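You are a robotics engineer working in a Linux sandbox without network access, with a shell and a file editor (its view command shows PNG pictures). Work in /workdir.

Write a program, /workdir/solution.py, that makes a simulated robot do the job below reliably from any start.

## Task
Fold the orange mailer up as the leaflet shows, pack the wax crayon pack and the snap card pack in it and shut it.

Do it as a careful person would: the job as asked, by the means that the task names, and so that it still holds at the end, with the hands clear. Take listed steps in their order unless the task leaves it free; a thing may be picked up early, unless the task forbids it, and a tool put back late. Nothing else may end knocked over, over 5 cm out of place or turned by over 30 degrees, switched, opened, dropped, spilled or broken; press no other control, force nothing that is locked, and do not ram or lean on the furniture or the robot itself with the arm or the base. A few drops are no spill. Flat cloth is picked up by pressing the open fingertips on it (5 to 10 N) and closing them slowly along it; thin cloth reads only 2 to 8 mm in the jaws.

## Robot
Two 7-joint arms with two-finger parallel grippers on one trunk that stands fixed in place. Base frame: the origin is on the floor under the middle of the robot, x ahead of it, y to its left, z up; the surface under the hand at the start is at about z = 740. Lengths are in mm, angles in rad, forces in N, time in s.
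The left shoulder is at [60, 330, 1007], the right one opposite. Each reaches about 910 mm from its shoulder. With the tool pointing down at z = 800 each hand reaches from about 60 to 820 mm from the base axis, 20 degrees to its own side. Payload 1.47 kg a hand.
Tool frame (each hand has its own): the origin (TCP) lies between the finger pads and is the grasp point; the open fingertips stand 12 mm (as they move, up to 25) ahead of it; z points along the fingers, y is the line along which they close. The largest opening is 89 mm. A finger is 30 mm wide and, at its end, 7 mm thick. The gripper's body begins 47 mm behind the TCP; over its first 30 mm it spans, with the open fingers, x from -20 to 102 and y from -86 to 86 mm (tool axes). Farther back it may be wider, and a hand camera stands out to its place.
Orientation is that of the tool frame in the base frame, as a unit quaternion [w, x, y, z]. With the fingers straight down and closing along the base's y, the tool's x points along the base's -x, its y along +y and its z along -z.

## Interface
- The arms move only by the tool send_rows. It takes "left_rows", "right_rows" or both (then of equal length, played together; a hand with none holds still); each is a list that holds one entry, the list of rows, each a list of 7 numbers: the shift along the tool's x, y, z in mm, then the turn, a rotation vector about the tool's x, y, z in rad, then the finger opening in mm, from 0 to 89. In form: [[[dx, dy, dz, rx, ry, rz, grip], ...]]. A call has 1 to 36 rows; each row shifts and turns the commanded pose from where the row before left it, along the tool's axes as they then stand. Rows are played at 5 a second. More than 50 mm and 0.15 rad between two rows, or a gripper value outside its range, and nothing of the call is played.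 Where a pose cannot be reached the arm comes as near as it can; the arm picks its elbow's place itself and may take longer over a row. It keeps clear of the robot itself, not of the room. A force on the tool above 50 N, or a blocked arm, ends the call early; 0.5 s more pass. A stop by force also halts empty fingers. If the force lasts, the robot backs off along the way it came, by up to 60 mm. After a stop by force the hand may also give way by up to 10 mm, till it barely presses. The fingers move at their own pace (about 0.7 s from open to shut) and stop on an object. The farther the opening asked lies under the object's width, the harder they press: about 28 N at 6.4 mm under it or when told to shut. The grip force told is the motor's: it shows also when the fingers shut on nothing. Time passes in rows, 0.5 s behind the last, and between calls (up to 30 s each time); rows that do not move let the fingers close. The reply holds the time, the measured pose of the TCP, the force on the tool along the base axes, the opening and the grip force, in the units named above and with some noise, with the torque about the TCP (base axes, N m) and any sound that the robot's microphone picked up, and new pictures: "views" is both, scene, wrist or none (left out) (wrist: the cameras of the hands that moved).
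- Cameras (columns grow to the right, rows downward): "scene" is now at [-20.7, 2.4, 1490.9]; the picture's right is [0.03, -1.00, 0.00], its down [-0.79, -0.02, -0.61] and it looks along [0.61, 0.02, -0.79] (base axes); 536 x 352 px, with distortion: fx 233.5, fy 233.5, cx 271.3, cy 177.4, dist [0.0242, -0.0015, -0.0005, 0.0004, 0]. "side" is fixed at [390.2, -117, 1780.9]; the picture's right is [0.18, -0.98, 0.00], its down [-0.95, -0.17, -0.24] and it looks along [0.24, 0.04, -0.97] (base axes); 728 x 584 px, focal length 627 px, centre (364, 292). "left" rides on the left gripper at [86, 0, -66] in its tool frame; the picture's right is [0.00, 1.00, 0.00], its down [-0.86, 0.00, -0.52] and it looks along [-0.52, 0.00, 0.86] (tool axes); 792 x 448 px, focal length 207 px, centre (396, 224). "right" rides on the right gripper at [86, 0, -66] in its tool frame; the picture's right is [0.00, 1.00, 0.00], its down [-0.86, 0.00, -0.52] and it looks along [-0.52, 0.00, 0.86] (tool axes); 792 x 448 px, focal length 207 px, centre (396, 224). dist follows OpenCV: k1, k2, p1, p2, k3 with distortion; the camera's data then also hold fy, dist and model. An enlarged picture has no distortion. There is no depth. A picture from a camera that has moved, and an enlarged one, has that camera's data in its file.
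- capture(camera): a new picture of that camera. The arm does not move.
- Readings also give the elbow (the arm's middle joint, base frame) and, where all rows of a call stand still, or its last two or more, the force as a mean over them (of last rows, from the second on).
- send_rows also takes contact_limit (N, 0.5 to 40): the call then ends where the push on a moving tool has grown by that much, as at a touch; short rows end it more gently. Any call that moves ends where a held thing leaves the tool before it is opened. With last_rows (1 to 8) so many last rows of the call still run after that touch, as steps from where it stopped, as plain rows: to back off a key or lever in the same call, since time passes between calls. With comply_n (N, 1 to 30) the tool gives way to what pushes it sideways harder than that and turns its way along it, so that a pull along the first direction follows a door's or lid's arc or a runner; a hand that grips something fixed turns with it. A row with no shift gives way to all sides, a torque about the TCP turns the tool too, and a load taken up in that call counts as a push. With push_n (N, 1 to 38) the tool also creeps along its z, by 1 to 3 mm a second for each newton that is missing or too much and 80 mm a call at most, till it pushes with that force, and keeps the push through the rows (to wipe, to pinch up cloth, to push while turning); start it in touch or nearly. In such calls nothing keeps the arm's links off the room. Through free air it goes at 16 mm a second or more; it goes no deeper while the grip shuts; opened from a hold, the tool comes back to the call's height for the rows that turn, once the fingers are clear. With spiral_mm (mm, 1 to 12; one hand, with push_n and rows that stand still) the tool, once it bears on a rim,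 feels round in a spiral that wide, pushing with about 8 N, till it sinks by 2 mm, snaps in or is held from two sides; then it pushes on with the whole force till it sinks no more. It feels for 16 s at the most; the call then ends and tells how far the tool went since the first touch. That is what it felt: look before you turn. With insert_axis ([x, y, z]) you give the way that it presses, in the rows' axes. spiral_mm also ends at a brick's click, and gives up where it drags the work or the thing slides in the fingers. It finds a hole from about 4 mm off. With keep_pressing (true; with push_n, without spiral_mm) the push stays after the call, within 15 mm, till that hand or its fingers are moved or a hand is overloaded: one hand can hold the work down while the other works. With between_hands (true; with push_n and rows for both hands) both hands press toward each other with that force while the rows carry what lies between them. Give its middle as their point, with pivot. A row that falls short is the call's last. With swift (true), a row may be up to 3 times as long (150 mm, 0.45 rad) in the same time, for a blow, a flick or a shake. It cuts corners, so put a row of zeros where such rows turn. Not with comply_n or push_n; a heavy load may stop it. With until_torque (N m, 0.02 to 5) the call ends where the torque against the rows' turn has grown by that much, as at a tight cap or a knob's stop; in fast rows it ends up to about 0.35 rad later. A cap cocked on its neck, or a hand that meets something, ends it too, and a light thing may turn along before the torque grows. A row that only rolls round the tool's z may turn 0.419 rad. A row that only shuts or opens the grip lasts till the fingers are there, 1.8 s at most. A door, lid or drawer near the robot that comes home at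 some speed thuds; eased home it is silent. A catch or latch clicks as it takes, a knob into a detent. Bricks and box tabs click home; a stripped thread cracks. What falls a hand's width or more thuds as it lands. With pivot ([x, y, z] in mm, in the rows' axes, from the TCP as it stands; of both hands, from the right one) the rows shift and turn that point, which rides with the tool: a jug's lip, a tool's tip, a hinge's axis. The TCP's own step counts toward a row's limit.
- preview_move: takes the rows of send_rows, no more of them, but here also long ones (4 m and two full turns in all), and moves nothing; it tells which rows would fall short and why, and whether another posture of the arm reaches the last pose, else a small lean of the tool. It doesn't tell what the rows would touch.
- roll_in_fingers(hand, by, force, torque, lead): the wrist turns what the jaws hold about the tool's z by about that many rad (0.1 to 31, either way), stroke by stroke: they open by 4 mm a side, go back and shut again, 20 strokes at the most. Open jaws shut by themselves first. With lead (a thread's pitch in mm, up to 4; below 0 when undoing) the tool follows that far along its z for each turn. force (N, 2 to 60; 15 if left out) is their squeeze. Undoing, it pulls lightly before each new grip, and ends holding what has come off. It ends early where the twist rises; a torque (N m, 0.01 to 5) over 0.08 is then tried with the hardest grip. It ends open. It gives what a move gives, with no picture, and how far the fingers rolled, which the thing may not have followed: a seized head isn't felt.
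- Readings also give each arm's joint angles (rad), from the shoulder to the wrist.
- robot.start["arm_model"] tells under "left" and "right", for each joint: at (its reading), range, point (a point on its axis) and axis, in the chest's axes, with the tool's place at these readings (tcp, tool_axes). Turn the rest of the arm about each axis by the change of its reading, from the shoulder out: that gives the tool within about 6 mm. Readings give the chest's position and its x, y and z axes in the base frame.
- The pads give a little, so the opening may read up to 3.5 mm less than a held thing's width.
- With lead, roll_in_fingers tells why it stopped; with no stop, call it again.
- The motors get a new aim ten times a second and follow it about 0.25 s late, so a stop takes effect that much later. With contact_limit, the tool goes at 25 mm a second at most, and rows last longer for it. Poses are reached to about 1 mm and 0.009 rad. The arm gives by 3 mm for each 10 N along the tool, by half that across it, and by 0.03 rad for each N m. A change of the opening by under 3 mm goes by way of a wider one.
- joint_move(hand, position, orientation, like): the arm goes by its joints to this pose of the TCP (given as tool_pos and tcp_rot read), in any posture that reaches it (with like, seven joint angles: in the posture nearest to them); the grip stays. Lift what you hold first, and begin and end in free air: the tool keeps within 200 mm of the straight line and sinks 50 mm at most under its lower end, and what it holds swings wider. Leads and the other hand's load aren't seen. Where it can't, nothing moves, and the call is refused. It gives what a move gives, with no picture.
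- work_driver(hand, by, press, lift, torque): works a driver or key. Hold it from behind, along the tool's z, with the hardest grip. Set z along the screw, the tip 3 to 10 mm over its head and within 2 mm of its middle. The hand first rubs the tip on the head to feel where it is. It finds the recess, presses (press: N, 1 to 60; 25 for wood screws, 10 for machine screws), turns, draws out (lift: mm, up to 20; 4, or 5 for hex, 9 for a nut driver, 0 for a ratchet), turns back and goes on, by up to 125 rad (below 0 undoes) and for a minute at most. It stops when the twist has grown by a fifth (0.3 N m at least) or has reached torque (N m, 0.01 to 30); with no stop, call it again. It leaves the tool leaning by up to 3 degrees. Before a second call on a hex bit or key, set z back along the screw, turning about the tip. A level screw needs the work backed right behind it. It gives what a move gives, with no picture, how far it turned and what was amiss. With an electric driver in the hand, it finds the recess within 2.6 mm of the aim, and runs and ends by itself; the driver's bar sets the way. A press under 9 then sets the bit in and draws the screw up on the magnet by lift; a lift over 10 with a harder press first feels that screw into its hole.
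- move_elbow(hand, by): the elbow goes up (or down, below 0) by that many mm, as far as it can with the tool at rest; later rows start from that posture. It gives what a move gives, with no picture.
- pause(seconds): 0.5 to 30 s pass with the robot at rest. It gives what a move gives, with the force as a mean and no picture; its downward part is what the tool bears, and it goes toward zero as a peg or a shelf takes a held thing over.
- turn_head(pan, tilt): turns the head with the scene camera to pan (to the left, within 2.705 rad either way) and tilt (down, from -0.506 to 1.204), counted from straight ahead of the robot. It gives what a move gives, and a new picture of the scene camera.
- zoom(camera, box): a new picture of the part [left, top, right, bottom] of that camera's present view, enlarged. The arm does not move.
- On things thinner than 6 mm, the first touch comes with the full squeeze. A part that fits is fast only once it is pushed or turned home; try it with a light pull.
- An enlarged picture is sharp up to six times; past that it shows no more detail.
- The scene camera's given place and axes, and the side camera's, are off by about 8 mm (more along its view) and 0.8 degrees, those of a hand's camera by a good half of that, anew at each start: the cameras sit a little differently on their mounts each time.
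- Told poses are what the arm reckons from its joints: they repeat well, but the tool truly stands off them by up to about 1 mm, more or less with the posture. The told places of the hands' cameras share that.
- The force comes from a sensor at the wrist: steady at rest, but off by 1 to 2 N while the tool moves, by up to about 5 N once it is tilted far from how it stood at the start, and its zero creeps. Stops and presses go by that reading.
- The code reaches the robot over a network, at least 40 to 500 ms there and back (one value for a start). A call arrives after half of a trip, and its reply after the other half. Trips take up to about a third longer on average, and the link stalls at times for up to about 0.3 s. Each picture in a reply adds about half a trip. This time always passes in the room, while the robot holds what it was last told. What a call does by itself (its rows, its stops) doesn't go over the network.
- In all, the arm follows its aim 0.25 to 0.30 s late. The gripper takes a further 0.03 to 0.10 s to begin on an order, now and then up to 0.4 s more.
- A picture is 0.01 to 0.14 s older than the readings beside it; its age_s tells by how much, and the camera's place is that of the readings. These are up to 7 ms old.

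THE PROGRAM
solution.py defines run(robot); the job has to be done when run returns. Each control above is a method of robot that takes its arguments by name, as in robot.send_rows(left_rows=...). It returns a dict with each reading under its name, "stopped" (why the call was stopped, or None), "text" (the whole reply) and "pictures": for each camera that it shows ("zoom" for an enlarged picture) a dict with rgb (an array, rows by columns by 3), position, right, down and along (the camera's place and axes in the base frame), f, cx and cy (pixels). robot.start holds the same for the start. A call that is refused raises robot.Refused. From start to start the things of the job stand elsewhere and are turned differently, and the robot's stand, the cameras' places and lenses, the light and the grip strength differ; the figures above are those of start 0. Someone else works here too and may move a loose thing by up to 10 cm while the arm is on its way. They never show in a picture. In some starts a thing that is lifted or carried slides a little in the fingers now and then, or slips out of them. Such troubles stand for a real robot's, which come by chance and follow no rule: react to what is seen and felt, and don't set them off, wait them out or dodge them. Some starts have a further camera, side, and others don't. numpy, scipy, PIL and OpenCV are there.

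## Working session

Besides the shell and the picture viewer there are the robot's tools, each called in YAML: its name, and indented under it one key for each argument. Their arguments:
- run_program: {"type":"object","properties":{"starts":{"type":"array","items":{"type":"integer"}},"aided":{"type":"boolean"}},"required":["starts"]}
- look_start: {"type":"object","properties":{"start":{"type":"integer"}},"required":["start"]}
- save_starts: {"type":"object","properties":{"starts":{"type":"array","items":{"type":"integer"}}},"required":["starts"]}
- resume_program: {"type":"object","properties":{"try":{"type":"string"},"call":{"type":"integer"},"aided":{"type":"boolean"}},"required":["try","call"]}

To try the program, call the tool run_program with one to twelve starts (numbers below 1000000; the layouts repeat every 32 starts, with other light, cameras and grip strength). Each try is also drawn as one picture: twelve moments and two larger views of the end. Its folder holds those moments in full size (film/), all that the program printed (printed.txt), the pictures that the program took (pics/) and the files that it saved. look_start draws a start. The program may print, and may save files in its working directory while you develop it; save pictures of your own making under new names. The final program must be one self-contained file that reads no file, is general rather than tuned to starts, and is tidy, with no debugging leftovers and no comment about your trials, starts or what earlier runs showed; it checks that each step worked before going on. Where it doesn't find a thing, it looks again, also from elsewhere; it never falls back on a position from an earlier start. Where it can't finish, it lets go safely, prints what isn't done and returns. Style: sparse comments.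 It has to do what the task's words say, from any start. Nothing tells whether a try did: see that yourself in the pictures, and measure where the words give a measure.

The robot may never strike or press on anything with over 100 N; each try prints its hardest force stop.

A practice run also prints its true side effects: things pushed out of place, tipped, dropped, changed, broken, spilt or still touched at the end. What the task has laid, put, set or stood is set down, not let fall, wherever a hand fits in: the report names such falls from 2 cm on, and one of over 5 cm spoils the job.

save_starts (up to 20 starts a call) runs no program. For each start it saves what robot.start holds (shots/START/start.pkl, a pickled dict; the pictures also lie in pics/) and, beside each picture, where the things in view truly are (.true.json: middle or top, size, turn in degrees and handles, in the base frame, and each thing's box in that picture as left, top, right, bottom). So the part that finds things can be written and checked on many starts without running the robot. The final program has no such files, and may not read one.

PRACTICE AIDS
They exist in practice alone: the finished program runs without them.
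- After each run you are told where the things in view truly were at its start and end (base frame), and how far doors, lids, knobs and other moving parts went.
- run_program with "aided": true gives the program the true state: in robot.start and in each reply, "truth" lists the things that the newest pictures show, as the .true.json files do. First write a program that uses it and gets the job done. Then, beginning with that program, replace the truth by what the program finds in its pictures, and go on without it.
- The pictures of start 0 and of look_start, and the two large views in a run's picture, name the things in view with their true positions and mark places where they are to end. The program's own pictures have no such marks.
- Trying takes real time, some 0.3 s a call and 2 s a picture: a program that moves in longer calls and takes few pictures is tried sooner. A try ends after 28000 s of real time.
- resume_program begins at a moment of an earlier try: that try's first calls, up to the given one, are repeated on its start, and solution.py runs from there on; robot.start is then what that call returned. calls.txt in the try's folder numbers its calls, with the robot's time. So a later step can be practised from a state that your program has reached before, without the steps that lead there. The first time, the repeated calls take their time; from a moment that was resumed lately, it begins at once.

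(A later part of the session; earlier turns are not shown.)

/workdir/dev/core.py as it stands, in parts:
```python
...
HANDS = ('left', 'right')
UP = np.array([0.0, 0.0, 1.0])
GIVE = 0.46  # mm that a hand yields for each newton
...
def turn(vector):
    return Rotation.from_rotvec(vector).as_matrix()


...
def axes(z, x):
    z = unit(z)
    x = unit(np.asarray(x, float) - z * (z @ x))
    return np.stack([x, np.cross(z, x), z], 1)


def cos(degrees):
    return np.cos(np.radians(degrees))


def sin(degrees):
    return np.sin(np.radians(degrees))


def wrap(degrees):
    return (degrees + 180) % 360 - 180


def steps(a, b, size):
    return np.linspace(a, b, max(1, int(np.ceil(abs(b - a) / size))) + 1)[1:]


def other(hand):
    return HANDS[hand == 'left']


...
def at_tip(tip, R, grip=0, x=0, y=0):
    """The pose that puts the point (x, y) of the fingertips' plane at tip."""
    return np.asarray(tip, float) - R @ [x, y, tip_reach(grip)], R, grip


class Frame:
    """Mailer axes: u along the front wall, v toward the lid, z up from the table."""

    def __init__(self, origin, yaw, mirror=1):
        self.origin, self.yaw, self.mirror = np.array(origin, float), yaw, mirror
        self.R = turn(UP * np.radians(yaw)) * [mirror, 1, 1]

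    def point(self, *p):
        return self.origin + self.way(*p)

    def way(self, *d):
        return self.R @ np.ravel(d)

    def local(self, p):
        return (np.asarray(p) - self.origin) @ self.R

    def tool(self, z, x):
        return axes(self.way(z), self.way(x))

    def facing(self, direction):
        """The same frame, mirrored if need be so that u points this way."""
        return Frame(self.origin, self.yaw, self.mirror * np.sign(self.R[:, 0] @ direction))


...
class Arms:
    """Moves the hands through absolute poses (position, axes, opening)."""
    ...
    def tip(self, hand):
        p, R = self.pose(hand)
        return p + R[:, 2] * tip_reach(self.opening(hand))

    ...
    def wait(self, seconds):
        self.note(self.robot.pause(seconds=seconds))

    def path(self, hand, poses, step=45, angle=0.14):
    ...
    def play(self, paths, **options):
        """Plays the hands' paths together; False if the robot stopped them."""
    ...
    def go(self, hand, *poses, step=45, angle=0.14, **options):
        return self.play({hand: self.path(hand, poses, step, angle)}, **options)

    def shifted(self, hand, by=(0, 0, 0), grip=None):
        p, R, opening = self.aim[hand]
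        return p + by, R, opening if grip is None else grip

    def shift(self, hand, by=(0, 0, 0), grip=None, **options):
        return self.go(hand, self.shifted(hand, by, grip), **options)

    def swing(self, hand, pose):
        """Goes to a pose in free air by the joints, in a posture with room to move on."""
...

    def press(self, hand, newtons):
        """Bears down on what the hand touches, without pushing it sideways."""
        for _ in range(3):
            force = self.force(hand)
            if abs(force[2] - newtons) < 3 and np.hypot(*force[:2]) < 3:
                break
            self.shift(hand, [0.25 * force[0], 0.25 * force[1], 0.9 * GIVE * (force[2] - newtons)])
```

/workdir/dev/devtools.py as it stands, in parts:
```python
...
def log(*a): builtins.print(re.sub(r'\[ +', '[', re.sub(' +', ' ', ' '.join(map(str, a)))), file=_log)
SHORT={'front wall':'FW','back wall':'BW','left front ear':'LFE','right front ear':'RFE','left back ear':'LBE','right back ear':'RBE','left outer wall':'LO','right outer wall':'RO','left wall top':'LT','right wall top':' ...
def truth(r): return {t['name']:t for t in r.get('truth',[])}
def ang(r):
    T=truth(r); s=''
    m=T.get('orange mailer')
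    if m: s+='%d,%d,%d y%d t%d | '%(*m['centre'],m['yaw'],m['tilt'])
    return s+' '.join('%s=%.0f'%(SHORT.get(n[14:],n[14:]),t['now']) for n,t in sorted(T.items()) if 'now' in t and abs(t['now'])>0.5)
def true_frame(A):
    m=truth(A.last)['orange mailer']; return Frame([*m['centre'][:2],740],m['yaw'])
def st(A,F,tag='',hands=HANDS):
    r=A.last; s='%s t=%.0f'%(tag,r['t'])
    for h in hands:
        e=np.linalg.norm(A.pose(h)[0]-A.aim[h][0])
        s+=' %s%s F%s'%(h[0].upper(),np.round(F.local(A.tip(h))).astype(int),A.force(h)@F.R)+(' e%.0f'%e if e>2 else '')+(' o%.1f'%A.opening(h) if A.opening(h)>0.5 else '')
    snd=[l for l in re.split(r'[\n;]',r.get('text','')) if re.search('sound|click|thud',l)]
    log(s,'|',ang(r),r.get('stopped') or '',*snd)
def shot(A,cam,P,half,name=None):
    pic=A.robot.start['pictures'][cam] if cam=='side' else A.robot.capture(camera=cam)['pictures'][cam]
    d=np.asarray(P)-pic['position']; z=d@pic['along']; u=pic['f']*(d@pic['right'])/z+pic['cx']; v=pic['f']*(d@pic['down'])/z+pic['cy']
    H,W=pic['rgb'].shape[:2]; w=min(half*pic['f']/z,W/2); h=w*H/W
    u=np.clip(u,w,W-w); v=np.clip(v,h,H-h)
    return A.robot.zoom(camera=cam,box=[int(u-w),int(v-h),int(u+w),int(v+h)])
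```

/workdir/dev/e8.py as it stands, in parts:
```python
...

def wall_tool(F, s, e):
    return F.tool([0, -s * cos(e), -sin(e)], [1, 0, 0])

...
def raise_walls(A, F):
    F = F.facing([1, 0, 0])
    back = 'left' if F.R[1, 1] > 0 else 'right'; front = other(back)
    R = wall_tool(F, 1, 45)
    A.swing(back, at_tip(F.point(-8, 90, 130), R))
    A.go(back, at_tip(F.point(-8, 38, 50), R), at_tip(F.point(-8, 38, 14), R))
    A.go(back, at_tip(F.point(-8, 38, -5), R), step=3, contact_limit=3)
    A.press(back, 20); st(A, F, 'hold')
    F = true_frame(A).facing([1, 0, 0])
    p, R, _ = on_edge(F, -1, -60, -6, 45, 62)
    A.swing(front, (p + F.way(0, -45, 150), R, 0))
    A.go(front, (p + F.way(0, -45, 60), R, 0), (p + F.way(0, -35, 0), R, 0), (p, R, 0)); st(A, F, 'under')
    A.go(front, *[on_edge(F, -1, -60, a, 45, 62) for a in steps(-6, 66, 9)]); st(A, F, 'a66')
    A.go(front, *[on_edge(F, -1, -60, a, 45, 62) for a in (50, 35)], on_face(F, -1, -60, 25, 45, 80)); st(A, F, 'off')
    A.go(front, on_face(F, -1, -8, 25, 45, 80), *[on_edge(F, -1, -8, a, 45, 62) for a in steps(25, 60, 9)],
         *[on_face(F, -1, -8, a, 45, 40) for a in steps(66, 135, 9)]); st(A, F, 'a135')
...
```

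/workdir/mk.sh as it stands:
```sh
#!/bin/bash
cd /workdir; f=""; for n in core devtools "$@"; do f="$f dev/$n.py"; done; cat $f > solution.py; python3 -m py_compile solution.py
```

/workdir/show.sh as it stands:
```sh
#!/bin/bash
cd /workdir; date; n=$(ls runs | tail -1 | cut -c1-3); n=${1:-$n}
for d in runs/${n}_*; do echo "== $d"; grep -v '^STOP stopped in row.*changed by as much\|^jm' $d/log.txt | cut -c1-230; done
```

run_program:
  starts: [0]
  aided: true

```text
start 0: the program ran to its end; ended at 87 s after 43 calls; force stops 0; side effects: none; picture: runs/016_start0/film.png
truly, at the start (base frame, mm): orange mailer middle [547.0, 40.0, 741.0], turned -108.0 degrees; wax crayon pack middle [614.0, 295.0, 749.0], turned 163.0 degrees; orange mailer inside top [551.0, 39.0, 743.0], turned -108.0 degrees; snap card pack middle [696.0, -403.0, 749.0], turned 177.0 degrees; orange mailer right inner wall middle [486.0, -144.0, 741.0], turned to 0.0 degrees (shut 90.0, open 0.0); orange mailer right wall top middle [497.0, -112.0, 741.0], turned to 0.0 degrees (shut 90.0, open 0.0); orange mailer right outer wall middle [508.0, -79.0, 741.0], turned to -0.0 degrees (shut 90.0, open 0.0); orange mailer right front ear middle [429.0, -42.0, 741.0], turned to -0.0 degrees (shut 90.0, open 0.0); orange mailer right back ear middle [593.0, -96.0, 741.0], turned to 0.0 degrees (shut 90.0, open 0.0); orange mailer left front ear middle [501.0, 176.0, 741.0], turned to -0.0 degrees (shut 90.0, open 0.0); orange mailer front wall middle [464.0, 68.0, 741.0], turned to 0.0 degrees (shut 90.0, open 0.0); orange mailer left outer wall middle [586.0, 159.0, 741.0], turned to -0.0 degrees (shut 90.0, open 0.0); orange mailer left wall top middle [597.0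, 192.0, 741.0], turned to 0.0 degrees (shut 90.0, open 0.0); orange mailer right lid wing middle [680.0, -115.0, 741.0], turned to 0.0 degrees (shut 90.0, open 0.0); orange mailer left inner wall middle [608.0, 224.0, 741.0], turned to 0.0 degrees (shut 90.0, open 0.0); orange mailer back wall middle [631.0, 12.0, 741.0], turned to -0.0 degrees (shut 90.0, open 0.0)
truly, at the end (base frame, mm): orange mailer middle [429.0, 38.0, 741.0], turned -112.0 degrees; wax crayon pack middle [614.0, 295.0, 749.0], turned 163.0 degrees; orange mailer inside top [433.0, 37.0, 743.0], turned -112.0 degrees; snap card pack middle [696.0, -403.0, 749.0], turned 177.0 degrees; orange mailer front wall middle [348.0, 71.0, 742.0], turned to 0.0 degrees (shut 90.0, open 0.0); orange mailer back wall middle [511.0, 5.0, 742.0], turned to 0.0 degrees (shut 90.0, open 0.0); orange mailer left outer wall middle [476.0, 154.0, 742.0], turned to 0.0 degrees (shut 90.0, open 0.0); orange mailer left back ear middle [553.0, 112.0, 742.0], turned to 0.4 degrees (shut 90.0, open 0.0); orange mailer right front ear middle [306.0, -36.0, 742.0], turned to 0.3 degrees (shut 90.0, open 0.0); orange mailer left front ear middle [392.0, 177.0, 742.0], turned to 0.0 degrees (shut 90.0, open 0.0); orange mailer left wall top middle [489.0, 186.0, 742.0], turned to 0.0 degrees (shut 90.0, open 0.0); orange mailer right outer wall middle [382.0, -78.0, 742.0], turned to 0.0 degrees (shut 90.0, open 0.0); orange mailer right back ear middle [466.0, -101.0, 742.0], turned to 0.3 degrees (shut 90.0, open 0.0); orange mailer lid middle [591.0, -27.0, 742.0], turned to -0.0 degrees (shut 90.0, open 0.0); orange mailer left inner wall middle [502.0, 218.0, 742.0], turned to 0.0 degrees (shut 90.0, open 0.0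); orange mailer left lid wing middle [631.0, 70.0, 742.0], turned to 0.1 degrees (shut 90.0, open 0.0)
truly, parts that move: orange mailer right inner wall turns from 90 (shut) to 0 (open) degrees: 0 at the start, 0 to 0 on the way, -0 at the end; orange mailer right wall top turns from 90 (shut) to 0 (open) degrees: 0 at the start, 0 to 0 on the way, -0 at the end; orange mailer right outer wall turns from 90 (shut) to 0 (open) degrees: -0 at the start, -0 to 0.1 on the way, 0 at the end; orange mailer right front ear turns from 90 (shut) to 0 (open) degrees: -0 at the start, -0 to 0.4 on the way, 0.3 at the end; orange mailer right back ear turns from 90 (shut) to 0 (open) degrees: 0 at the start, 0 to 0.3 on the way, 0.3 at the end; orange mailer left front ear turns from 90 (shut) to 0 (open) degrees: -0 at the start, -0 to -0 on the way, 0 at the end; orange mailer front wall turns from 90 (shut) to 0 (open) degrees: 0 at the start, 0 to 0.1 on the way, 0 at the end; orange mailer left outer wall turns from 90 (shut) to 0 (open) degrees: -0 at the start, -0 to -0 on the way, 0 at the end
```

```bash
cd /workdir; ./show.sh
```

```text
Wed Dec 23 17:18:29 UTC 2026
== runs/016_start0
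pressed t=11 R[-1 41 3] F[2. -1.8 8.4] e6 o89.3 | 547,40,741 y-108 t0 | 
slid t=12 R[-2 43 3] F[-0.8 1.7 6.2] e6 o89.5 | 505,37,741 y-110 t0 | 
slid t=16 R[-2 40 3] F[-0.2 -0. 7.8] e5 o89.5 | 500,36,741 y-112 t0 | 
slid t=18 R[-3 40 3] F[-2.6 -0.1 6. ] e6 o90.0 | 431,39,741 y-112 t0 | 
after t=23 L[-47 -303 310] F[0.3 0.1 0.3] o88.8 R[-1 191 218] F[-0. 0.1 -0.3] o88.8 | 430,39,742 y-112 t0 | 
hold t=34 L[301 -119 311] F[-0.3 0. 0.1] o88.8 R[-8 38 7] F[-3.3 -1.7 18.8] e10 | 431,40,741 y-112 t0 | 
under t=38 L[-60 -154 7] F[-0.5 0.5 0.1] e56 R[-9 38 7] F[-1.5 -0.5 17.5] e10 | 431,40,741 y-112 t0 | 
a66 t=40 L[-59 -118 70] F[-0.2 1.1 -0.2] e56 R[-9 38 6] F[-1.8 -0.5 17.9] e10 | 431,40,741 y-112 t0 | 
off t=42 L[-60 -174 66] F[-0.3 0.9 -0.1] e56 R[-9 38 6] F[-0.8 -0. 17. ] e10 | 431,40,741 y-112 t0 | 
a135 t=46 L[-8 -71 67] F[-0.3 0.7 -0.1] e56 R[-9 38 6] F[-1.9 -0.9 18.1] e10 | 431,40,741 y-112 t0 | 
a148 t=47 L[-8 -66 63] F[-0.1 0.7 0.2] e56 R[-9 38 6] F[-1.7 -0.6 18. ] e10 | 431,40,741 y-112 t0 | 
a156 t=48 L[-9 -64 58] F[0.1 0.4 0.2] e56 R[-9 38 6] F[-1.7 -0.5 17.8] e10 | 431,40,741 y-112 t0 | 
a162 t=49 L[-8 -62 55] F[-0.1 0.3 0.3] e56 R[-9 38 6] F[-1.7 -0.4 17.8] e10 | 431,40,741 y-112 t0 | 
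released t=51 L[-8 -62 55] F[-0.4 0.7 0. ] e56 R[-12 36 22] F[0. 0.3 -0.5] | 429,38,741 y-112 t0 | 
under t=53 L[-5 -61 55] F[-0.3 0.9 0.1] e56 R[-23 136 56] F[0. 0.1 -0.2] e171 | 429,38,741 y-112 t0 | 
b50 t=56 L[-5 -60 55] F[-0.1 0.8 0.4] e56 R[-23 20 220] F[-0.4 0.1 0. ] e193 | 429,38,741 y-112 t0 | 
b100 t=58 L[-5 -60 55] F[0.1 1. 0.3] e56 R[-23 -155 238] F[-0.2 0.2 -0.2] e189 | 429,38,741 y-112 t0 | 
off t=60 L[-5 -60 55] F[-0.4 0.8 0.1] e56 R[-23 88 160] F[-0.4 0.1 -0.5] e185 | 429,38,741 y-112 t0 | 
low t=62 L[-5 -60 55] F[-0.6 0.7 -0.1] e56 R[29 -2 88] F[0. 0.3 -0.2] e167 | 429,38,741 y-112 t0 | 
b70 t=64 L[-5 -60 55] F[-0.1 0.8 0.1] e56 R[29 -71 83] F[0. 0. -0.3] e163 | 429,38,741 y-112 t0 | 
b135 t=66 L[-4 -69 49] F[-0. -12.8 -8. ] e59 R[31 -103 75] F[0.2 13.8 8. ] e149 | 429,38,741 y-112 t0 | 
b148 t=67 L[-3 -71 46] F[0.3 -14.7 -14. ] e60 R[32 -105 72] F[-0.5 15.6 13.7] e148 | 429,38,741 y-112 t0 | 
b156 t=68 L[-3 -73 44] F[0.8 -15.1 -18.3] e60 R[32 -106 70] F[-1.2 15.7 18.1] e147 | 429,38,741 y-112 t0 | 
b162 t=70 L[-3 -74 43] F[1.1 -14.8 -21.6] e60 R[33 -107 68] F[-1.9 15.6 21.6] e147 | 429,38,741 y-112 t0 | 
b168 t=71 L[-2 -75 41] F[2.8 -14.8 -25.1] e60 R[34 -107 66] F[-2.7 15.5 24.7] e147 | 429,38,741 y-112 t0 | 
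held t=83 L[-3 -75 41] F[2.4 -14.4 -25.3] e60 R[34 -107 66] F[-2.6 15.1 25. ] e147 | 429,38,741 y-112 t0 | 
done t=86 L[-8 -180 92] F[-0.3 0.6 0.1] e24 R[29 -1 119] F[-0. -0.3 -0.1] e205 | 429,38,741 y-112 t0 | 
138.24952816963196
```

```bash
cd /workdir; cat > dev/e9.py <<'EOF'

def run(robot):
    A = Arms(robot); t0 = time.time(); F = true_frame(A); h='right'
    A.shift('left', [0, 200, 0]); W=Frame([0,0,740],0)
    R = axes(-UP, [1, 0, 0])
    A.swing(h, at_tip(F.point(0,0,130), R, 89))
    for name,spot,g,lean,N in (('open',(0,0),89,0,20),('closed',(0,0),0,0,20),('closed5',(0,0),0,0,5),('lean',(0,0),0,30,20),('small',(125,0),89,0,20),('table',(180,-100),0,0,15)):
        F=true_frame(A); R=F.tool([-sin(lean),0,-cos(lean)],[0,1,0]) if name!='small' else F.tool([0,0,-1],[1,0,0])
        P=F.point(*spot,2.5)
        A.go(h, at_tip(P + 40 * UP, R, g), at_tip(P + 10 * UP, R, g))
        A.go(h, at_tip(P - 10 * UP, R, g), step=3, contact_limit=3)
        A.press(h, N); A.wait(0.5); st(A, W, name, [h])
        for d in (-10,-10,20):
            A.shift(h,[0,d,0],step=2); st(A,W,'  slow',[h])
        A.shift(h,[0,-50,0],step=25); st(A,W,'  fast',[h])
        A.shift(h,[0,50,0],step=25); st(A,W,'  fast',[h])
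        if g:
            p,R,_=A.aim[h]; A.go(h,(p,turn(UP*0.4)@R,g),angle=0.05); st(A,W,'  turn',[h]); log(A.last[h+'_ft_torque'][2]*1000)
        A.shift(h,30*UP)
    log(time.time() - t0)
EOF
./mk.sh e9
```

```text
(no output)
```

run_program:
  starts: [0]
  aided: true

```text
start 0: the program ran to its end; ended at 126 s after 74 calls; force stops 4, the hardest at 50 N; side effects: none; picture: runs/017_start0/film.png
truly, at the start (base frame, mm): orange mailer middle [547.0, 40.0, 741.0], turned -108.0 degrees; wax crayon pack middle [614.0, 295.0, 749.0], turned 163.0 degrees; orange mailer inside top [551.0, 39.0, 743.0], turned -108.0 degrees; snap card pack middle [696.0, -403.0, 749.0], turned 177.0 degrees; orange mailer right inner wall middle [486.0, -144.0, 741.0], turned to 0.0 degrees (shut 90.0, open 0.0); orange mailer right wall top middle [497.0, -112.0, 741.0], turned to 0.0 degrees (shut 90.0, open 0.0); orange mailer right outer wall middle [508.0, -79.0, 741.0], turned to -0.0 degrees (shut 90.0, open 0.0); orange mailer right front ear middle [429.0, -42.0, 741.0], turned to -0.0 degrees (shut 90.0, open 0.0); orange mailer right back ear middle [593.0, -96.0, 741.0], turned to 0.0 degrees (shut 90.0, open 0.0); orange mailer left front ear middle [501.0, 176.0, 741.0], turned to -0.0 degrees (shut 90.0, open 0.0); orange mailer front wall middle [464.0, 68.0, 741.0], turned to 0.0 degrees (shut 90.0, open 0.0); orange mailer left outer wall middle [586.0, 159.0, 741.0], turned to -0.0 degrees (shut 90.0, open 0.0); orange mailer left wall top middle [597.0, 192.0, 741.0], turned to 0.0 degrees (shut 90.0, open 0.0); orange mailer right lid wing middle [680.0, -115.0, 741.0], turned to 0.0 degrees (shut 90.0, open 0.0);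 orange mailer left inner wall middle [608.0, 224.0, 741.0], turned to 0.0 degrees (shut 90.0, open 0.0); orange mailer back wall middle [631.0, 12.0, 741.0], turned to -0.0 degrees (shut 90.0, open 0.0)
truly, at the end (base frame, mm): orange mailer middle [568.0, -3.0, 741.0], turned -107.0 degrees; wax crayon pack middle [614.0, 295.0, 749.0], turned 163.0 degrees; orange mailer inside top [572.0, -4.0, 743.0], turned -107.0 degrees; snap card pack middle [696.0, -403.0, 749.0], turned 177.0 degrees; orange mailer right inner wall middle [510.0, -189.0, 742.0], turned to 0.0 degrees (shut 90.0, open 0.0); orange mailer right front ear middle [451.0, -87.0, 742.0], turned to 0.4 degrees (shut 90.0, open 0.0); orange mailer right wall top middle [521.0, -156.0, 742.0], turned to 0.9 degrees (shut 90.0, open 0.0); orange mailer right outer wall middle [531.0, -123.0, 742.0], turned to 0.0 degrees (shut 90.0, open 0.0); orange mailer right back ear middle [617.0, -139.0, 742.0], turned to 0.4 degrees (shut 90.0, open 0.0); orange mailer front wall middle [484.0, 23.0, 742.0], turned to 0.3 degrees (shut 90.0, open 0.0); orange mailer back wall middle [652.0, -29.0, 741.0], turned to -0.0 degrees (shut 90.0, open 0.0); orange mailer right lid wing middle [704.0, -156.0, 742.0], turned to 0.2 degrees (shut 90.0, open 0.0); orange mailer left front ear middle [520.0, 132.0, 742.0], turned to 0.4 degrees (shut 90.0, open 0.0); orange mailer lid middle [735.0, -55.0, 742.0], turned to 0.0 degrees (shut 90.0, open 0.0); orange mailer left outer wall middle [605.0, 116.0, 742.0], turned to 0.0 degrees (shut 90.0, open 0.0); orange mailer left back ear middle [685.0, 81.0, 742.0], turned to 0.4 degrees (shut 90.0, open 0.0)
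truly, parts that move: orange mailer right inner wall turns from 90 (shut) to 0 (open) degrees: 0 at the start, 0 to 0 on the way, 0 at the end; orange mailer right wall top turns from 90 (shut) to 0 (open) degrees: 0 at the start, 0 to 1.1 on the way, 0.9 at the end; orange mailer right outer wall turns from 90 (shut) to 0 (open) degrees: -0 at the start, -0.1 to 0.4 on the way, 0 at the end; orange mailer right front ear turns from 90 (shut) to 0 (open) degrees: -0 at the start, -0 to 0.4 on the way, 0.4 at the end; orange mailer right back ear turns from 90 (shut) to 0 (open) degrees: 0 at the start, 0 to 0.4 on the way, 0.4 at the end; orange mailer left front ear turns from 90 (shut) to 0 (open) degrees: -0 at the start, -0 to 0.4 on the way, 0.4 at the end; orange mailer front wall turns from 90 (shut) to 0 (open) degrees: 0 at the start, 0 to 0.3 on the way, 0.3 at the end; orange mailer left outer wall turns from 90 (shut) to 0 (open) degrees: -0 at the start, -0 to 0.2 on the way, 0 at the end
```

```bash
cd /workdir; ./show.sh
```

```text
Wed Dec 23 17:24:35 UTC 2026
== runs/017_start0
open t=15 R[548 42 3] F[-3.3 -1.8 17.4] e13 o89.3 | 548,41,741 y-108 t0 | 
 slow t=17 R[547 37 3] F[-1.2 4.7 13.2] e14 o90.0 | 548,40,741 y-108 t0 | 
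 slow t=19 R[547 27 3] F[-3.2 3.7 14. ] e14 o90.5 | 549,34,741 y-108 t0 | 
 slow t=22 R[550 35 3] F[-1. 0.2 2.4] o89.5 | 550,37,742 y-108 t0 | stopped in row 10 (right hand): the force on the tool passed its limit at 50 N (the readings are from after the stop); the commanded pose is now the measured one
 fast t=23 R[550 -13 4] F[-0.7 1.6 3.4] o88.8 | 552,19,741 y-107 t0 | 
 fast t=24 R[550 35 3] F[-0.6 -1.7 2.8] o89.5 | 552,35,741 y-109 t0 | 
 turn t=27 R[551 36 4] F[0.9 0.3 3.4] o89.3 | 545,36,741 y-107 t0 | 
-60.0
closed t=36 R[546 38 3] F[-2.5 -1.3 17.1] e13 | 545,37,741 y-107 t0 | 
 slow t=38 R[545 32 3] F[-0.3 5.5 13.6] e15 | 545,33,741 y-107 t0 | 
 slow t=40 R[545 24 3] F[-1.2 6.1 14.8] e15 | 545,28,741 y-107 t0 | 
 slow t=43 R[548 32 3] F[-1. -7.2 18. ] e14 | 548,34,741 y-107 t0 | 
 fast t=44 R[545 -6 3] F[-0.6 6.2 14.8] e15 | 547,7,741 y-106 t0 | 
 fast t=46 R[550 19 4] F[-0.3 0.1 0.2] | 549,26,741 y-106 t0 | stopped in row 2 (right hand): the force on the tool passed its limit at 50 N (the readings are from after the stop); the commanded pose is now the measured one
closed5 t=53 R[550 26 3] F[-1.1 -0.6 2.8] e2 | 550,26,741 y-106 t0 | 
 slow t=55 R[549 18 3] F[-3.1 0.5 9.5] e3 | 550,23,741 y-106 t0 | 
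 slow t=57 R[550 7 3] F[-0.6 1.2 2.7] | 551,19,741 y-106 t0 | 
 slow t=60 R[550 26 3] F[0. -2.2 4.7] | 551,28,741 y-106 t0 | 
 fast t=61 R[550 -22 3] F[0.3 1.7 4.8] e3 | 552,14,741 y-106 t0 | 
 fast t=62 R[551 25 3] F[0.7 -2.4 5.4] e2 | 553,31,741 y-107 t0 | 
lean t=72 R[554 33 4] F[-3.2 -2. 17.4] e13 | 554,33,741 y-107 t0 | 
 slow t=74 R[553 28 4] F[-1.5 5.3 17.4] e15 | 554,30,741 y-106 t0 | 
 slow t=76 R[553 18 4] F[-1.9 5.5 14.2] e14 | 554,21,741 y-106 t0 | 
 slow t=78 R[557 30 4] F[3.5 -2.3 11.7] e14 | 559,32,741 y-106 t0 | 
 fast t=80 R[553 -11 4] F[-1.5 5.2 17.5] e15 | 557,-1,741 y-105 t0 | 
 fast t=81 R[555 -7 6] F[-1.2 -0.1 2.5] | 559,3,741 y-105 t0 | stopped in row 2 (right hand): the force on the tool passed its limit at 50 N (the readings are from after the stop); the commanded pose is now the measured one
small t=92 R[529 -117 3] F[-2.7 -0.6 18.2] e12 o89.3 | 560,4,742 y-105 t0 | 
 slow t=94 R[529 -121 3] F[-0.7 7.3 17.6] e14 o89.3 | 560,1,741 y-105 t0 | 
 slow t=96 R[529 -131 3] F[-0.6 6.3 16.1] e14 o89.3 | 561,-9,741 y-105 t0 | 
 slow t=99 R[531 -123 3] F[-1.3 -6.4 17.8] e13 o89.5 | 564,-2,742 y-105 t0 | 
 fast t=100 R[529 -163 1] F[0.6 5.3 12.8] e11 o91.2 | 561,-35,742 y-104 t0 | RT=1 
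 fast t=102 R[528 -122 0] F[-2.3 -5.8 13.1] e8 o91.7 | 570,-4,742 y-108 t0 | RT=1 
 turn t=104 R[528 -117 -2] F[0.3 -0.2 8. ] e6 o91.2 | 569,-3,741 y-107 t0 | RT=1 
-160.0
table t=115 R[419 -146 0] F[-2.7 -1.6 14.3] e7 | 568,-3,741 y-107 t0 | RT=1 
 slow t=117 R[419 -151 0] F[-0.9 6.6 10.5] e10 | 568,-3,741 y-107 t0 | RT=1 
 slow t=119 R[420 -161 0] F[-1.5 6.4 11.5] e10 | 568,-3,741 y-107 t0 | RT=1 
 slow t=122 R[420 -151 0] F[-0.5 -9.1 16.3] e8 | 568,-3,741 y-107 t0 | RT=1 
 fast t=123 R[419 -192 0] F[-0.9 7.1 11.3] e9 | 568,-3,741 y-107 t0 | RT=1 
 fast t=125 R[419 -186 1] F[0.2 0.2 -0.6] | 568,-3,741 y-107 t0 | RT=1 stopped in row 2 (right hand): the force on the tool passed its limit at 50 N (the readings are from after the stop); the commanded pose is now the measured on
237.53007793426514
```

```bash
cd /workdir; python3 - <<'EOF'
s=open('dev/core.py').read()
i=s.index('    def press(self, hand, newtons):')
s=s[:i]+'''    def together(self, poses, step=45, angle=0.14, **options):
        return self.play({h: self.path(h, p, step, angle) for h, p in poses.items()}, **options)

    def press(self, hand, pose, newtons):
        """Comes down on the card at this pose and bears on it."""
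        p, R, grip = pose
        self.play({hand: self.path(hand, [(p + 30 * UP, R, grip), (p + 5 * UP, R, grip)])
                   + [(p - UP * depth, R, grip) for depth in steps(-5, GIVE * newtons, 4)]})
        force = self.force(hand)
        if force[2] < 0.7 * newtons:
            self.shift(hand, -UP * min(4, GIVE * (newtons - force[2])))
'''
open('dev/core.py','w').write(s)
s=open('dev/e8.py').read()
i=s.index('def wall_tool'); j=s.index('def run(')
w=s[i:j].replace('''    A.go(back, at_tip(F.point(-8, 38, 50), R), at_tip(F.point(-8, 38, 14), R))
    A.go(back, at_tip(F.point(-8, 38, -5), R), step=3, contact_limit=3)
    A.press(back, 20); st''','''    A.press(back, at_tip(F.point(-8, 38, 6.7), R), 20); st''')
open('dev/walls.py','w').write('\n'+w)
EOF
cat > dev/cage.py <<'EOF'

# Fingertip places in pairs of opposite inner corners of the blank's outline, each with its way out.
CAGES = [[((s * 149.5, -74.5), (s, -1)), (far, (-s, 1))]
         for s in (1, -1) for far in ((-s * 149.5, 74.5), (-s * 85, 245.5))]
PIVOT = (0, 40, 0)


def frames_between(a, b):
    start, end, twist = a.point(PIVOT), b.point(PIVOT), wrap(b.yaw - a.yaw)
    count = max(np.linalg.norm(end - start) / 14, abs(twist) / 3.5, 1)
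    return [frame_at(start + (end - start) * k, a.yaw + twist * k) for k in steps(0, 1, 1 / count)]


def frame_at(pivot, yaw):
    return Frame(pivot - Frame((0, 0, 0), yaw).way(PIVOT), yaw)


def route(F, goal, edge):
    """The blank turns while it lies well on the table, and only then goes over the edge."""
    stops = [F, goal]
    if abs(wrap(goal.yaw - F.yaw)) > 8:
        pivot = np.array([min(F.point(PIVOT)[0], edge + 160), goal.point(PIVOT)[1], F.origin[2]])
        stops[1:1] = frame_at(pivot, F.yaw), frame_at(pivot, goal.yaw)
    return [F] + [f for a, b in zip(stops, stops[1:]) for f in frames_between(a, b)]


def reachable_part(A, frames, corners, edge):
    off = {h: False for h in HANDS}
    for i, F in enumerate(frames):
        tips = {h: F.point(*corners[h][0], 0) for h in HANDS}
        for h in HANDS:
            reach = np.linalg.norm((tips[h] - A.chains[h].points[0])[:2])
            if not 230 < reach < 695 or (off[h] and tips[h][0] > edge - 20):
                return i
            off[h] |= tips[h][0] < edge - 25
        if tips['left'][1] - tips['right'][1] < 125:
            return i
    return len(frames)


def cage_stroke(A, F, goal, edge):
    frames = route(F, goal, edge)
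    options = [dict(zip(HANDS, pair[::k])) for pair in CAGES for k in (1, -1)]
    corners = max(options, key=lambda c: reachable_part(A, frames, c, edge))
    log('stroke', reachable_part(A, frames, corners, edge), len(frames), corners)
    frames = frames[:reachable_part(A, frames, corners, edge)]
    middle, tools = frames[len(frames) // 2], {}
    for h in HANDS:
        away = middle.point(*corners[h][0], 0) - A.chains[h].points[0]
        tools[h] = [0, np.sign(away @ middle.way(0, 1, 0)), 0]

    def pose(h, G, z, out=0):
        spot, way = corners[h]
        return at_tip(G.point(*np.add(spot, out * np.array(way)), z), G.tool(-UP, tools[h]))
    for h in HANDS:
        A.swing(h, pose(h, F, 120, 8))
    A.together({h: [pose(h, F, 50, 8), pose(h, F, 6, 8), pose(h, F, 1, 8), pose(h, F, -2, 8)] for h in HANDS})
    st(A, F, 'down')
    height = {h: max(F.local(A.tip(h))[2], -0.5) + 0.4 for h in HANDS}; log(height)
    A.together({h: [pose(h, F, height[h], out) for out in (8, 4, 0)] + [pose(h, G, height[h]) for G in frames]
                for h in HANDS})
    st(A, frames[-1], 'moved'); log(frames[-1].origin, frames[-1].yaw)
    A.together({h: [pose(h, frames[-1], 3, 4), pose(h, frames[-1], 120, 4)] for h in HANDS})
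EOF
cat > dev/e10.py <<'EOF'

def run(robot):
    A = Arms(robot); t0 = time.time(); F = true_frame(A); edge = 351
    s = 1 if abs(F.yaw) < 90 else -1
    G = Frame([edge + 35, -60 * s, 740], 90 - 90 * s)
    for i in range(3):
        cage_stroke(A, F, G, edge); F = true_frame(A)
        if abs(wrap(F.yaw - G.yaw)) < 3 and abs(F.origin[0] - G.origin[0]) < 6: break
    else: return
    raise_walls(A, F)
    log(time.time() - t0)
EOF
./mk.sh cage walls e10
```

```text
(no output)
```

run_program:
  starts: [0]
  aided: true

```text
start 0: the program ran to its end; ended at 95 s after 39 calls; force stops 4, the hardest at 50 N; side effects: none; picture: runs/018_start0/film.png
truly, at the start (base frame, mm): orange mailer middle [547.0, 40.0, 741.0], turned -108.0 degrees; wax crayon pack middle [614.0, 295.0, 749.0], turned 163.0 degrees; orange mailer inside top [551.0, 39.0, 743.0], turned -108.0 degrees; snap card pack middle [696.0, -403.0, 749.0], turned 177.0 degrees; orange mailer right inner wall middle [486.0, -144.0, 741.0], turned to 0.0 degrees (shut 90.0, open 0.0); orange mailer right wall top middle [497.0, -112.0, 741.0], turned to 0.0 degrees (shut 90.0, open 0.0); orange mailer right outer wall middle [508.0, -79.0, 741.0], turned to -0.0 degrees (shut 90.0, open 0.0); orange mailer right front ear middle [429.0, -42.0, 741.0], turned to -0.0 degrees (shut 90.0, open 0.0); orange mailer right back ear middle [593.0, -96.0, 741.0], turned to 0.0 degrees (shut 90.0, open 0.0); orange mailer left front ear middle [501.0, 176.0, 741.0], turned to -0.0 degrees (shut 90.0, open 0.0); orange mailer front wall middle [464.0, 68.0, 741.0], turned to 0.0 degrees (shut 90.0, open 0.0); orange mailer left outer wall middle [586.0, 159.0, 741.0],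 turned to -0.0 degrees (shut 90.0, open 0.0); orange mailer left wall top middle [597.0, 192.0, 741.0], turned to 0.0 degrees (shut 90.0, open 0.0); orange mailer right lid wing middle [680.0, -115.0, 741.0], turned to 0.0 degrees (shut 90.0, open 0.0); orange mailer left inner wall middle [608.0, 224.0, 741.0], turned to 0.0 degrees (shut 90.0, open 0.0); orange mailer back wall middle [631.0, 12.0, 741.0], turned to -0.0 degrees (shut 90.0, open 0.0)
truly, at the end (base frame, mm): orange mailer middle [391.0, 62.0, 743.0], turned -179.0 degrees; wax crayon pack middle [614.0, 295.0, 749.0], turned 163.0 degrees; orange mailer inside top [391.0, 58.0, 744.0], turned -179.0 degrees; snap card pack middle [696.0, -403.0, 749.0], turned 177.0 degrees; orange mailer lid middle [394.0, -112.0, 744.0], turned to 0.0 degrees (shut 90.0, open 0.0); orange mailer tuck flap middle [395.0, -195.0, 747.0], turned to -0.0 degrees (shut 90.0, open 0.0); orange mailer right lid wing middle [288.0, -114.0, 744.0], turned to 0.0 degrees (shut 90.0, open 0.0); orange mailer left lid wing middle [499.0, -111.0, 745.0], turned to 0.0 degrees (shut 90.0, open 0.0); orange mailer front wall middle [390.0, 150.0, 746.0], turned to 0.8 degrees (shut 90.0, open 0.0); orange mailer back wall middle [392.0, -26.0, 742.0], turned to 3.0 degrees (shut 90.0, open 0.0); orange mailer right front ear middle [275.0, 147.0, 746.0], turned to 0.0 degrees (shut 90.0, open 0.0); orange mailer right back ear middle [277.0, -26.0, 742.0], turned to 0.1 degrees (shut 90.0, open 0.0); orange mailer left front ear middle [505.0, 150.0, 746.0], turned to -0.0 degrees (shut 90.0, open 0.0); orange mailer left back ear middle [507.0, -23.0, 742.0], turned to 0.1 degrees (shut 90.0, open 0.0); orange mailer right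 outer wall middle [266.0, 61.0, 743.0], turned to -0.7 degrees (shut 90.0, open 0.0); orange mailer left outer wall middle [516.0, 64.0, 743.0], turned to -0.0 degrees (shut 90.0, open 0.0)
truly, parts that move: orange mailer right inner wall turns from 90 (shut) to 0 (open) degrees: 0 at the start, 0 to 0 on the way, 0 at the end; orange mailer right wall top turns from 90 (shut) to 0 (open) degrees: 0 at the start, 0 to 0.1 on the way, 0 at the end; orange mailer right outer wall turns from 90 (shut) to 0 (open) degrees: -0 at the start, -0.8 to -0 on the way, -0.7 at the end; orange mailer right front ear turns from 90 (shut) to 0 (open) degrees: -0 at the start, -0 to -0 on the way, 0 at the end; orange mailer right back ear turns from 90 (shut) to 0 (open) degrees: 0 at the start, 0 to 0.1 on the way, 0.1 at the end; orange mailer left front ear turns from 90 (shut) to 0 (open) degrees: -0 at the start, -0 to -0 on the way, -0 at the end; orange mailer front wall turns from 90 (shut) to 0 (open) degrees: 0 at the start, 0 to 14.2 on the way, 0.8 at the end; orange mailer left outer wall turns from 90 (shut) to 0 (open) degrees: -0 at the start, -0 to -0 on the way, -0 at the end
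```

```bash
cd /workdir; ./show.sh
```

```text
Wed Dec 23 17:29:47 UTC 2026
== runs/018_start0
stroke 37 37 {'left': ((-149.5, -74.5), (-1, -1)), 'right': ((149.5, 74.5), (1, 1))}
down t=8 L[-158 -83 0] F[0.4 -3.2 6.2] e2 R[157 83 0] F[1.3 -1.6 4.8] e2 | 547,40,741 y-108 t0 | 
{'left': np.float64(0.7415549704102432), 'right': np.float64(0.5413601349978535)}
moved t=18 L[-151 -75 3] F[-2.2 -0.1 5.8] e3 R[150 74 1] F[0.2 -0.1 -0.1] | 440,58,741 y-178 t0 | RO=-1 
[386. 60. 740.] 180.0
stroke 5 5 {'left': ((149.5, -74.5), (1, -1)), 'right': ((-149.5, 74.5), (-1, 1))}
down t=28 L[157 -83 -1] F[0. 0. 0.1] R[-158 83 0] F[0.2 -0.1 -0.3] | 440,58,742 y-178 t0 | RO=-1 stopped in row 5 (right hand): the force on the tool passed its limit at 50 N (the readings are from after the stop); the commanded p
{'left': -0.09999999999999998, 'right': np.float64(0.8414575658548755)}
moved t=30 L[149 -74 1] F[0.1 -0.1 0. ] R[-149 74 1] F[0.3 0.1 -0.2] | 388,60,742 y179 t0 | RO=-1 
[386. 60. 740.] -180.0
hold t=38 L[-157 -75 121] F[-0. -0.2 0.4] R[-7 37 7] F[-7.4 5.2 22.9] e9 | 389,61,741 y179 t0 | RO=-1 
under t=42 L[-60 -147 -21] F[0.3 1.5 1.6] R[-7 37 7] F[0.2 -0. 0.7] e10 | 390,62,741 y179 t0 | RO=-1 stopped in row 5 (left hand): the force on the tool passed its limit at 50 N (the readings are from after the stop); the commande
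a66 t=44 L[-60 -82 33] F[-1.4 -9.4 2.1] e5 R[-6 41 10] F[-0.9 6.8 9.2] e13 | 391,56,760 y-180 t19 | BW=19 FW=14 RO=-1 
off t=46 L[-59 -134 28] F[-0.1 0.8 0.6] R[-8 38 7] F[-0.6 0.7 2.3] e10 | 391,62,741 y-179 t0 | BW=3 FW=1 RO=-1 
a135 t=50 L[-7 -30 30] F[0.3 0.6 0.7] R[-8 37 7] F[-0.4 0.1 1.6] e10 | 391,62,742 y-179 t0 | BW=3 FW=1 RO=-1 
a148 t=51 L[-7 -25 25] F[0.8 0.7 0.4] R[-8 37 7] F[-0.5 0.2 1.7] e10 | 391,62,742 y-179 t0 | BW=3 FW=1 RO=-1 
a156 t=53 L[-8 -23 21] F[-0.3 0.6 0.5] R[-8 37 7] F[-0.4 0.3 1.5] e10 | 391,62,742 y-179 t0 | BW=3 FW=1 RO=-1 
a162 t=54 L[-8 -22 17] F[0. 0.6 0.8] R[-8 37 7] F[-0.3 0.4 1.8] e10 | 391,62,742 y-179 t0 | BW=3 FW=1 RO=-1 
released t=56 L[-8 -22 17] F[0. 0.7 0.9] R[-7 38 32] F[-0.3 0.1 -0.1] e9 | 391,62,743 y-179 t2 | BW=3 FW=1 RO=-1 
under t=59 L[-9 -21 17] F[-0. 0.6 0.2] R[-58 308 4] F[-0.3 0.1 0.2] | 391,62,743 y-179 t2 | BW=3 FW=1 RO=-1 stopped in row 11 (right hand): the force on the tool passed its limit at 50 N (the readings are from after the stop); the
b50 t=60 L[-9 -21 17] F[0.2 0.7 0.2] R[-57 304 4] F[-0.5 0.2 0.2] | 391,62,743 y-179 t2 | BW=3 FW=1 RO=-1 stopped in row 2 (right hand): the force on the tool passed its limit at 50 N (the readings are from after the stop); the co
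b100 t=64 L[-9 -21 17] F[0.4 0.2 0.3] R[-59 25 207] F[-0.3 0.1 -0.2] | 391,62,743 y-179 t2 | BW=3 FW=1 RO=-1 
off t=67 L[-9 -21 17] F[0.4 0.7 0.9] R[-60 247 84] F[-0.5 -0. -0.1] | 391,62,743 y-179 t2 | BW=3 FW=1 RO=-1 
low t=70 L[-9 -21 17] F[0.4 0.7 0.8] R[-8 146 30] F[-0.2 0.1 -0.1] e2 | 391,62,743 y-179 t2 | BW=3 FW=1 RO=-1 
b70 t=71 L[-9 -21 17] F[0.2 0.5 0.6] R[-9 76 38] F[-0.2 0.3 0. ] | 391,62,743 y-179 t2 | BW=3 FW=1 RO=-1 
b135 t=74 L[-9 -21 17] F[0.1 0.8 -0.1] R[-8 30 33] F[-0.2 0.1 -0.1] e2 | 391,62,743 y-179 t2 | BW=3 FW=1 RO=-1 
b148 t=75 L[-9 -21 17] F[0.3 0.3 0.1] R[-8 25 26] F[-0.2 -0. 0. ] | 391,62,743 y-179 t2 | BW=3 FW=1 RO=-1 
b156 t=76 L[-9 -21 17] F[-0. 0.4 0.3] R[-8 22 23] F[-0.3 -0. 0. ] | 391,62,743 y-179 t2 | BW=3 FW=1 RO=-1 
b162 t=77 L[-9 -21 17] F[0.4 0.6 0.5] R[-8 20 19] F[0.2 0.5 -0.4] | 391,62,743 y-179 t2 | BW=3 FW=1 RO=-1 
b168 t=78 L[-9 -21 17] F[0.2 1. 0.2] R[-9 20 16] F[-0.4 0.1 0.1] | 391,62,743 y-179 t2 | BW=3 FW=1 RO=-1 
held t=90 L[-9 -21 17] F[-0.2 0.5 0.3] R[-9 20 16] F[-0.3 0.1 0.1] | 391,62,743 y-179 t2 | BW=3 FW=1 RO=-1 
done t=93 L[-8 -192 69] F[0.2 0.6 0.6] e2 R[-8 191 71] F[-0.1 -0.1 -0.1] | 391,62,743 y-179 t2 | BW=3 FW=1 RO=-1 
156.16164255142212
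```

```bash
cd /workdir; python3 - <<'EOF'
s=open('dev/core.py').read()
i=s.index('    def press(self, hand, pose, newtons):')
s=s[:i]+'''    def press(self, hand, pose, newtons):
        """Comes down on the card at this pose and bears on it."""
        self.go(hand, *landing(pose, GIVE * newtons))
        force = self.force(hand)
        if force[2] < 0.7 * newtons:
            self.shift(hand, -UP * min(4, GIVE * (newtons - force[2])))
'''
s=s.replace('''class Frame:''','''def raised(pose, height):
    return pose[0] + height * UP, pose[1], pose[2]


def landing(pose, depth):
    """Poses that slow down to a pose from above and go on by depth."""
    return [raised(pose, h) for h in (35, 16, 8, 5, 3, 1.5, 0, *steps(0, -depth, 2.5))]


class Frame:''')
open('dev/core.py','w').write(s)
s=open('dev/cage.py').read()
i=s.index("    A.together({h: [pose(h, F, 50, 8)")
s=s[:i]+'''    A.together({h: landing(pose(h, F, 0, 8), 1.8) for h in HANDS})
    st(A, F, 'down')
    height = {h: max(F.local(A.tip(h))[2], -0.5) - 0.7 for h in HANDS}; log(height)
    A.together({h: [pose(h, F, height[h], out) for out in (8, 5, 2, 0)] for h in HANDS})
    for k in range(0, len(frames), 8):
        ok = A.together({h: [pose(h, G, height[h]) for G in frames[k:k + 8]] for h in HANDS})
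        st(A, frames[k:k + 8][-1], 'moved %s %.0f' % (frames[k:k + 8][-1].origin[:2], frames[k:k + 8][-1].yaw))
        if not ok: break
    A.together({h: [A.shifted(h, 120 * UP)] for h in HANDS})
'''
open('dev/cage.py','w').write(s)
EOF
cat > dev/walls.py <<'EOF'

def wall_tool(F, s, e, skew=0):
    return F.tool([sin(skew) * cos(e), -s * cos(skew) * cos(e), -sin(e)], [cos(skew), s * sin(skew), 0])

def on_edge(F, s, u, a, e, length, skew=0):
    w, n = np.array([0, s * cos(a), sin(a)]), np.array([0, s * sin(a), -cos(a)])
    R = wall_tool(F, s, e, skew)
    edge = F.point([u, 57 * s, 1.3] + length * w + 1.3 * n)
    return at_tip(edge + 20 * R[:, 2] - 13 * R[:, 1] * np.sign(R[2, 1]), R)

def on_face(F, s, u, a, e, r):
    w, n = np.array([0, s * cos(a), sin(a)]), np.array([0, s * sin(a), -cos(a)])
    return at_tip(F.point([u, 57 * s, 1.3] + r * w + (1.3 + 6 * abs(cos(a - e))) * n), wall_tool(F, s, e))

def raise_walls(A, F):
    F = F.facing([1, 0, 0])
    back = 'left' if F.R[1, 1] > 0 else 'right'; front = other(back)
    R = wall_tool(F, 1, 45)
    A.swing(back, at_tip(F.point(0, 90, 130), R))
    p, Q, _ = on_edge(F, -1, -62, -8, 45, 62, 22)
    A.swing(front, (p + F.way(0, -45, 150), Q, 0))
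    A.press(back, at_tip(F.point(0, 38, 6.7), R), 20); st(A, F, 'hold')
    A.go(front, (p + F.way(0, -45, 60), Q, 0), (p + F.way(0, -35, 0), Q, 0), (p, Q, 0)); st(A, F, 'under')
    A.go(front, *[on_edge(F, -1, -62, a, 45, 62, 22) for a in steps(-8, 64, 8)]); st(A, F, 'a66')
    A.go(front, *[on_edge(F, -1, -62, a, 45, 62, 22) for a in (50, 35)], on_face(F, -1, -62, 25, 45, 80)); st(A, F, 'off')
    A.go(front, on_face(F, -1, 0, 22, 45, 80), *[on_edge(F, -1, 0, a, 45, 62) for a in steps(22, 60, 9)],
         *[on_face(F, -1, 0, a, 45, 40) for a in steps(66, 135, 9)]); st(A, F, 'a135')
    for a in (148, 156, 162):
        A.go(front, on_face(F, -1, 0, a, 45, 40)); st(A, F, 'a%d' % a)
    A.shift(back, F.way(0, 0, 25), step=5); st(A, F, 'released')
    p, Q, _ = on_edge(F, 1, -60, -2, 45, 229.5, 22)
    A.go(back, A.shifted(back, F.way(0, 40, 40)), (p + F.way(0, 35, 70), Q, 0), (p + F.way(0, 35, 0), Q, 0), (p, Q, 0)); st(A, F, 'under')
    A.go(back, *[on_edge(F, 1, -60, a, 45, 229.5, 22) for a in steps(-2, 60, 6)]); st(A, F, 'b60')
    A.go(back, *[on_face(F, 1, -60, a, 45, 207) for a in steps(60, 100, 8)]); st(A, F, 'b100')
    A.go(back, *[on_face(F, 1, -60, a, 45, 207) for a in steps(100, 50, 10)], on_face(F, 1, -60, 25, 30, 207)); st(A, F, 'off')
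    A.go(back, at_tip(F.point(0, 145, 28), wall_tool(F, 1, 30))); st(A, F, 'low')
    A.go(back, on_face(F, 1, 0, 70, 30, 40), step=15); st(A, F, 'b70')
    A.go(back, *[on_face(F, 1, 0, a, 30 + (a - 70) * 15 / 65, 40) for a in steps(70, 135, 9)]); st(A, F, 'b135')
    for a in (148, 156, 162, 168):
        A.go(back, on_face(F, 1, 0, a, 45, 40)); st(A, F, 'b%d' % a)
    shot(A, 'scene', F.point(0, 0, 50), 250)
    A.wait(10); st(A, F, 'held')
    A.together({h: [on_face(F, s, 0, a, 45, 40) for a in steps(160, 70, 12)] + [at_tip(F.point(0, s * 190, 70), wall_tool(F, s, 45))] for h, s in ((front, -1), (back, 1))}); st(A, F, 'done')
    shot(A, 'scene', F.point(0, 0, 50), 250)
EOF
sed -i 's/edge = 351/edge = 348/; s/edge + 35/edge + 30/' dev/e10.py; ./mk.sh cage walls e10
```

```text
(no output)
```

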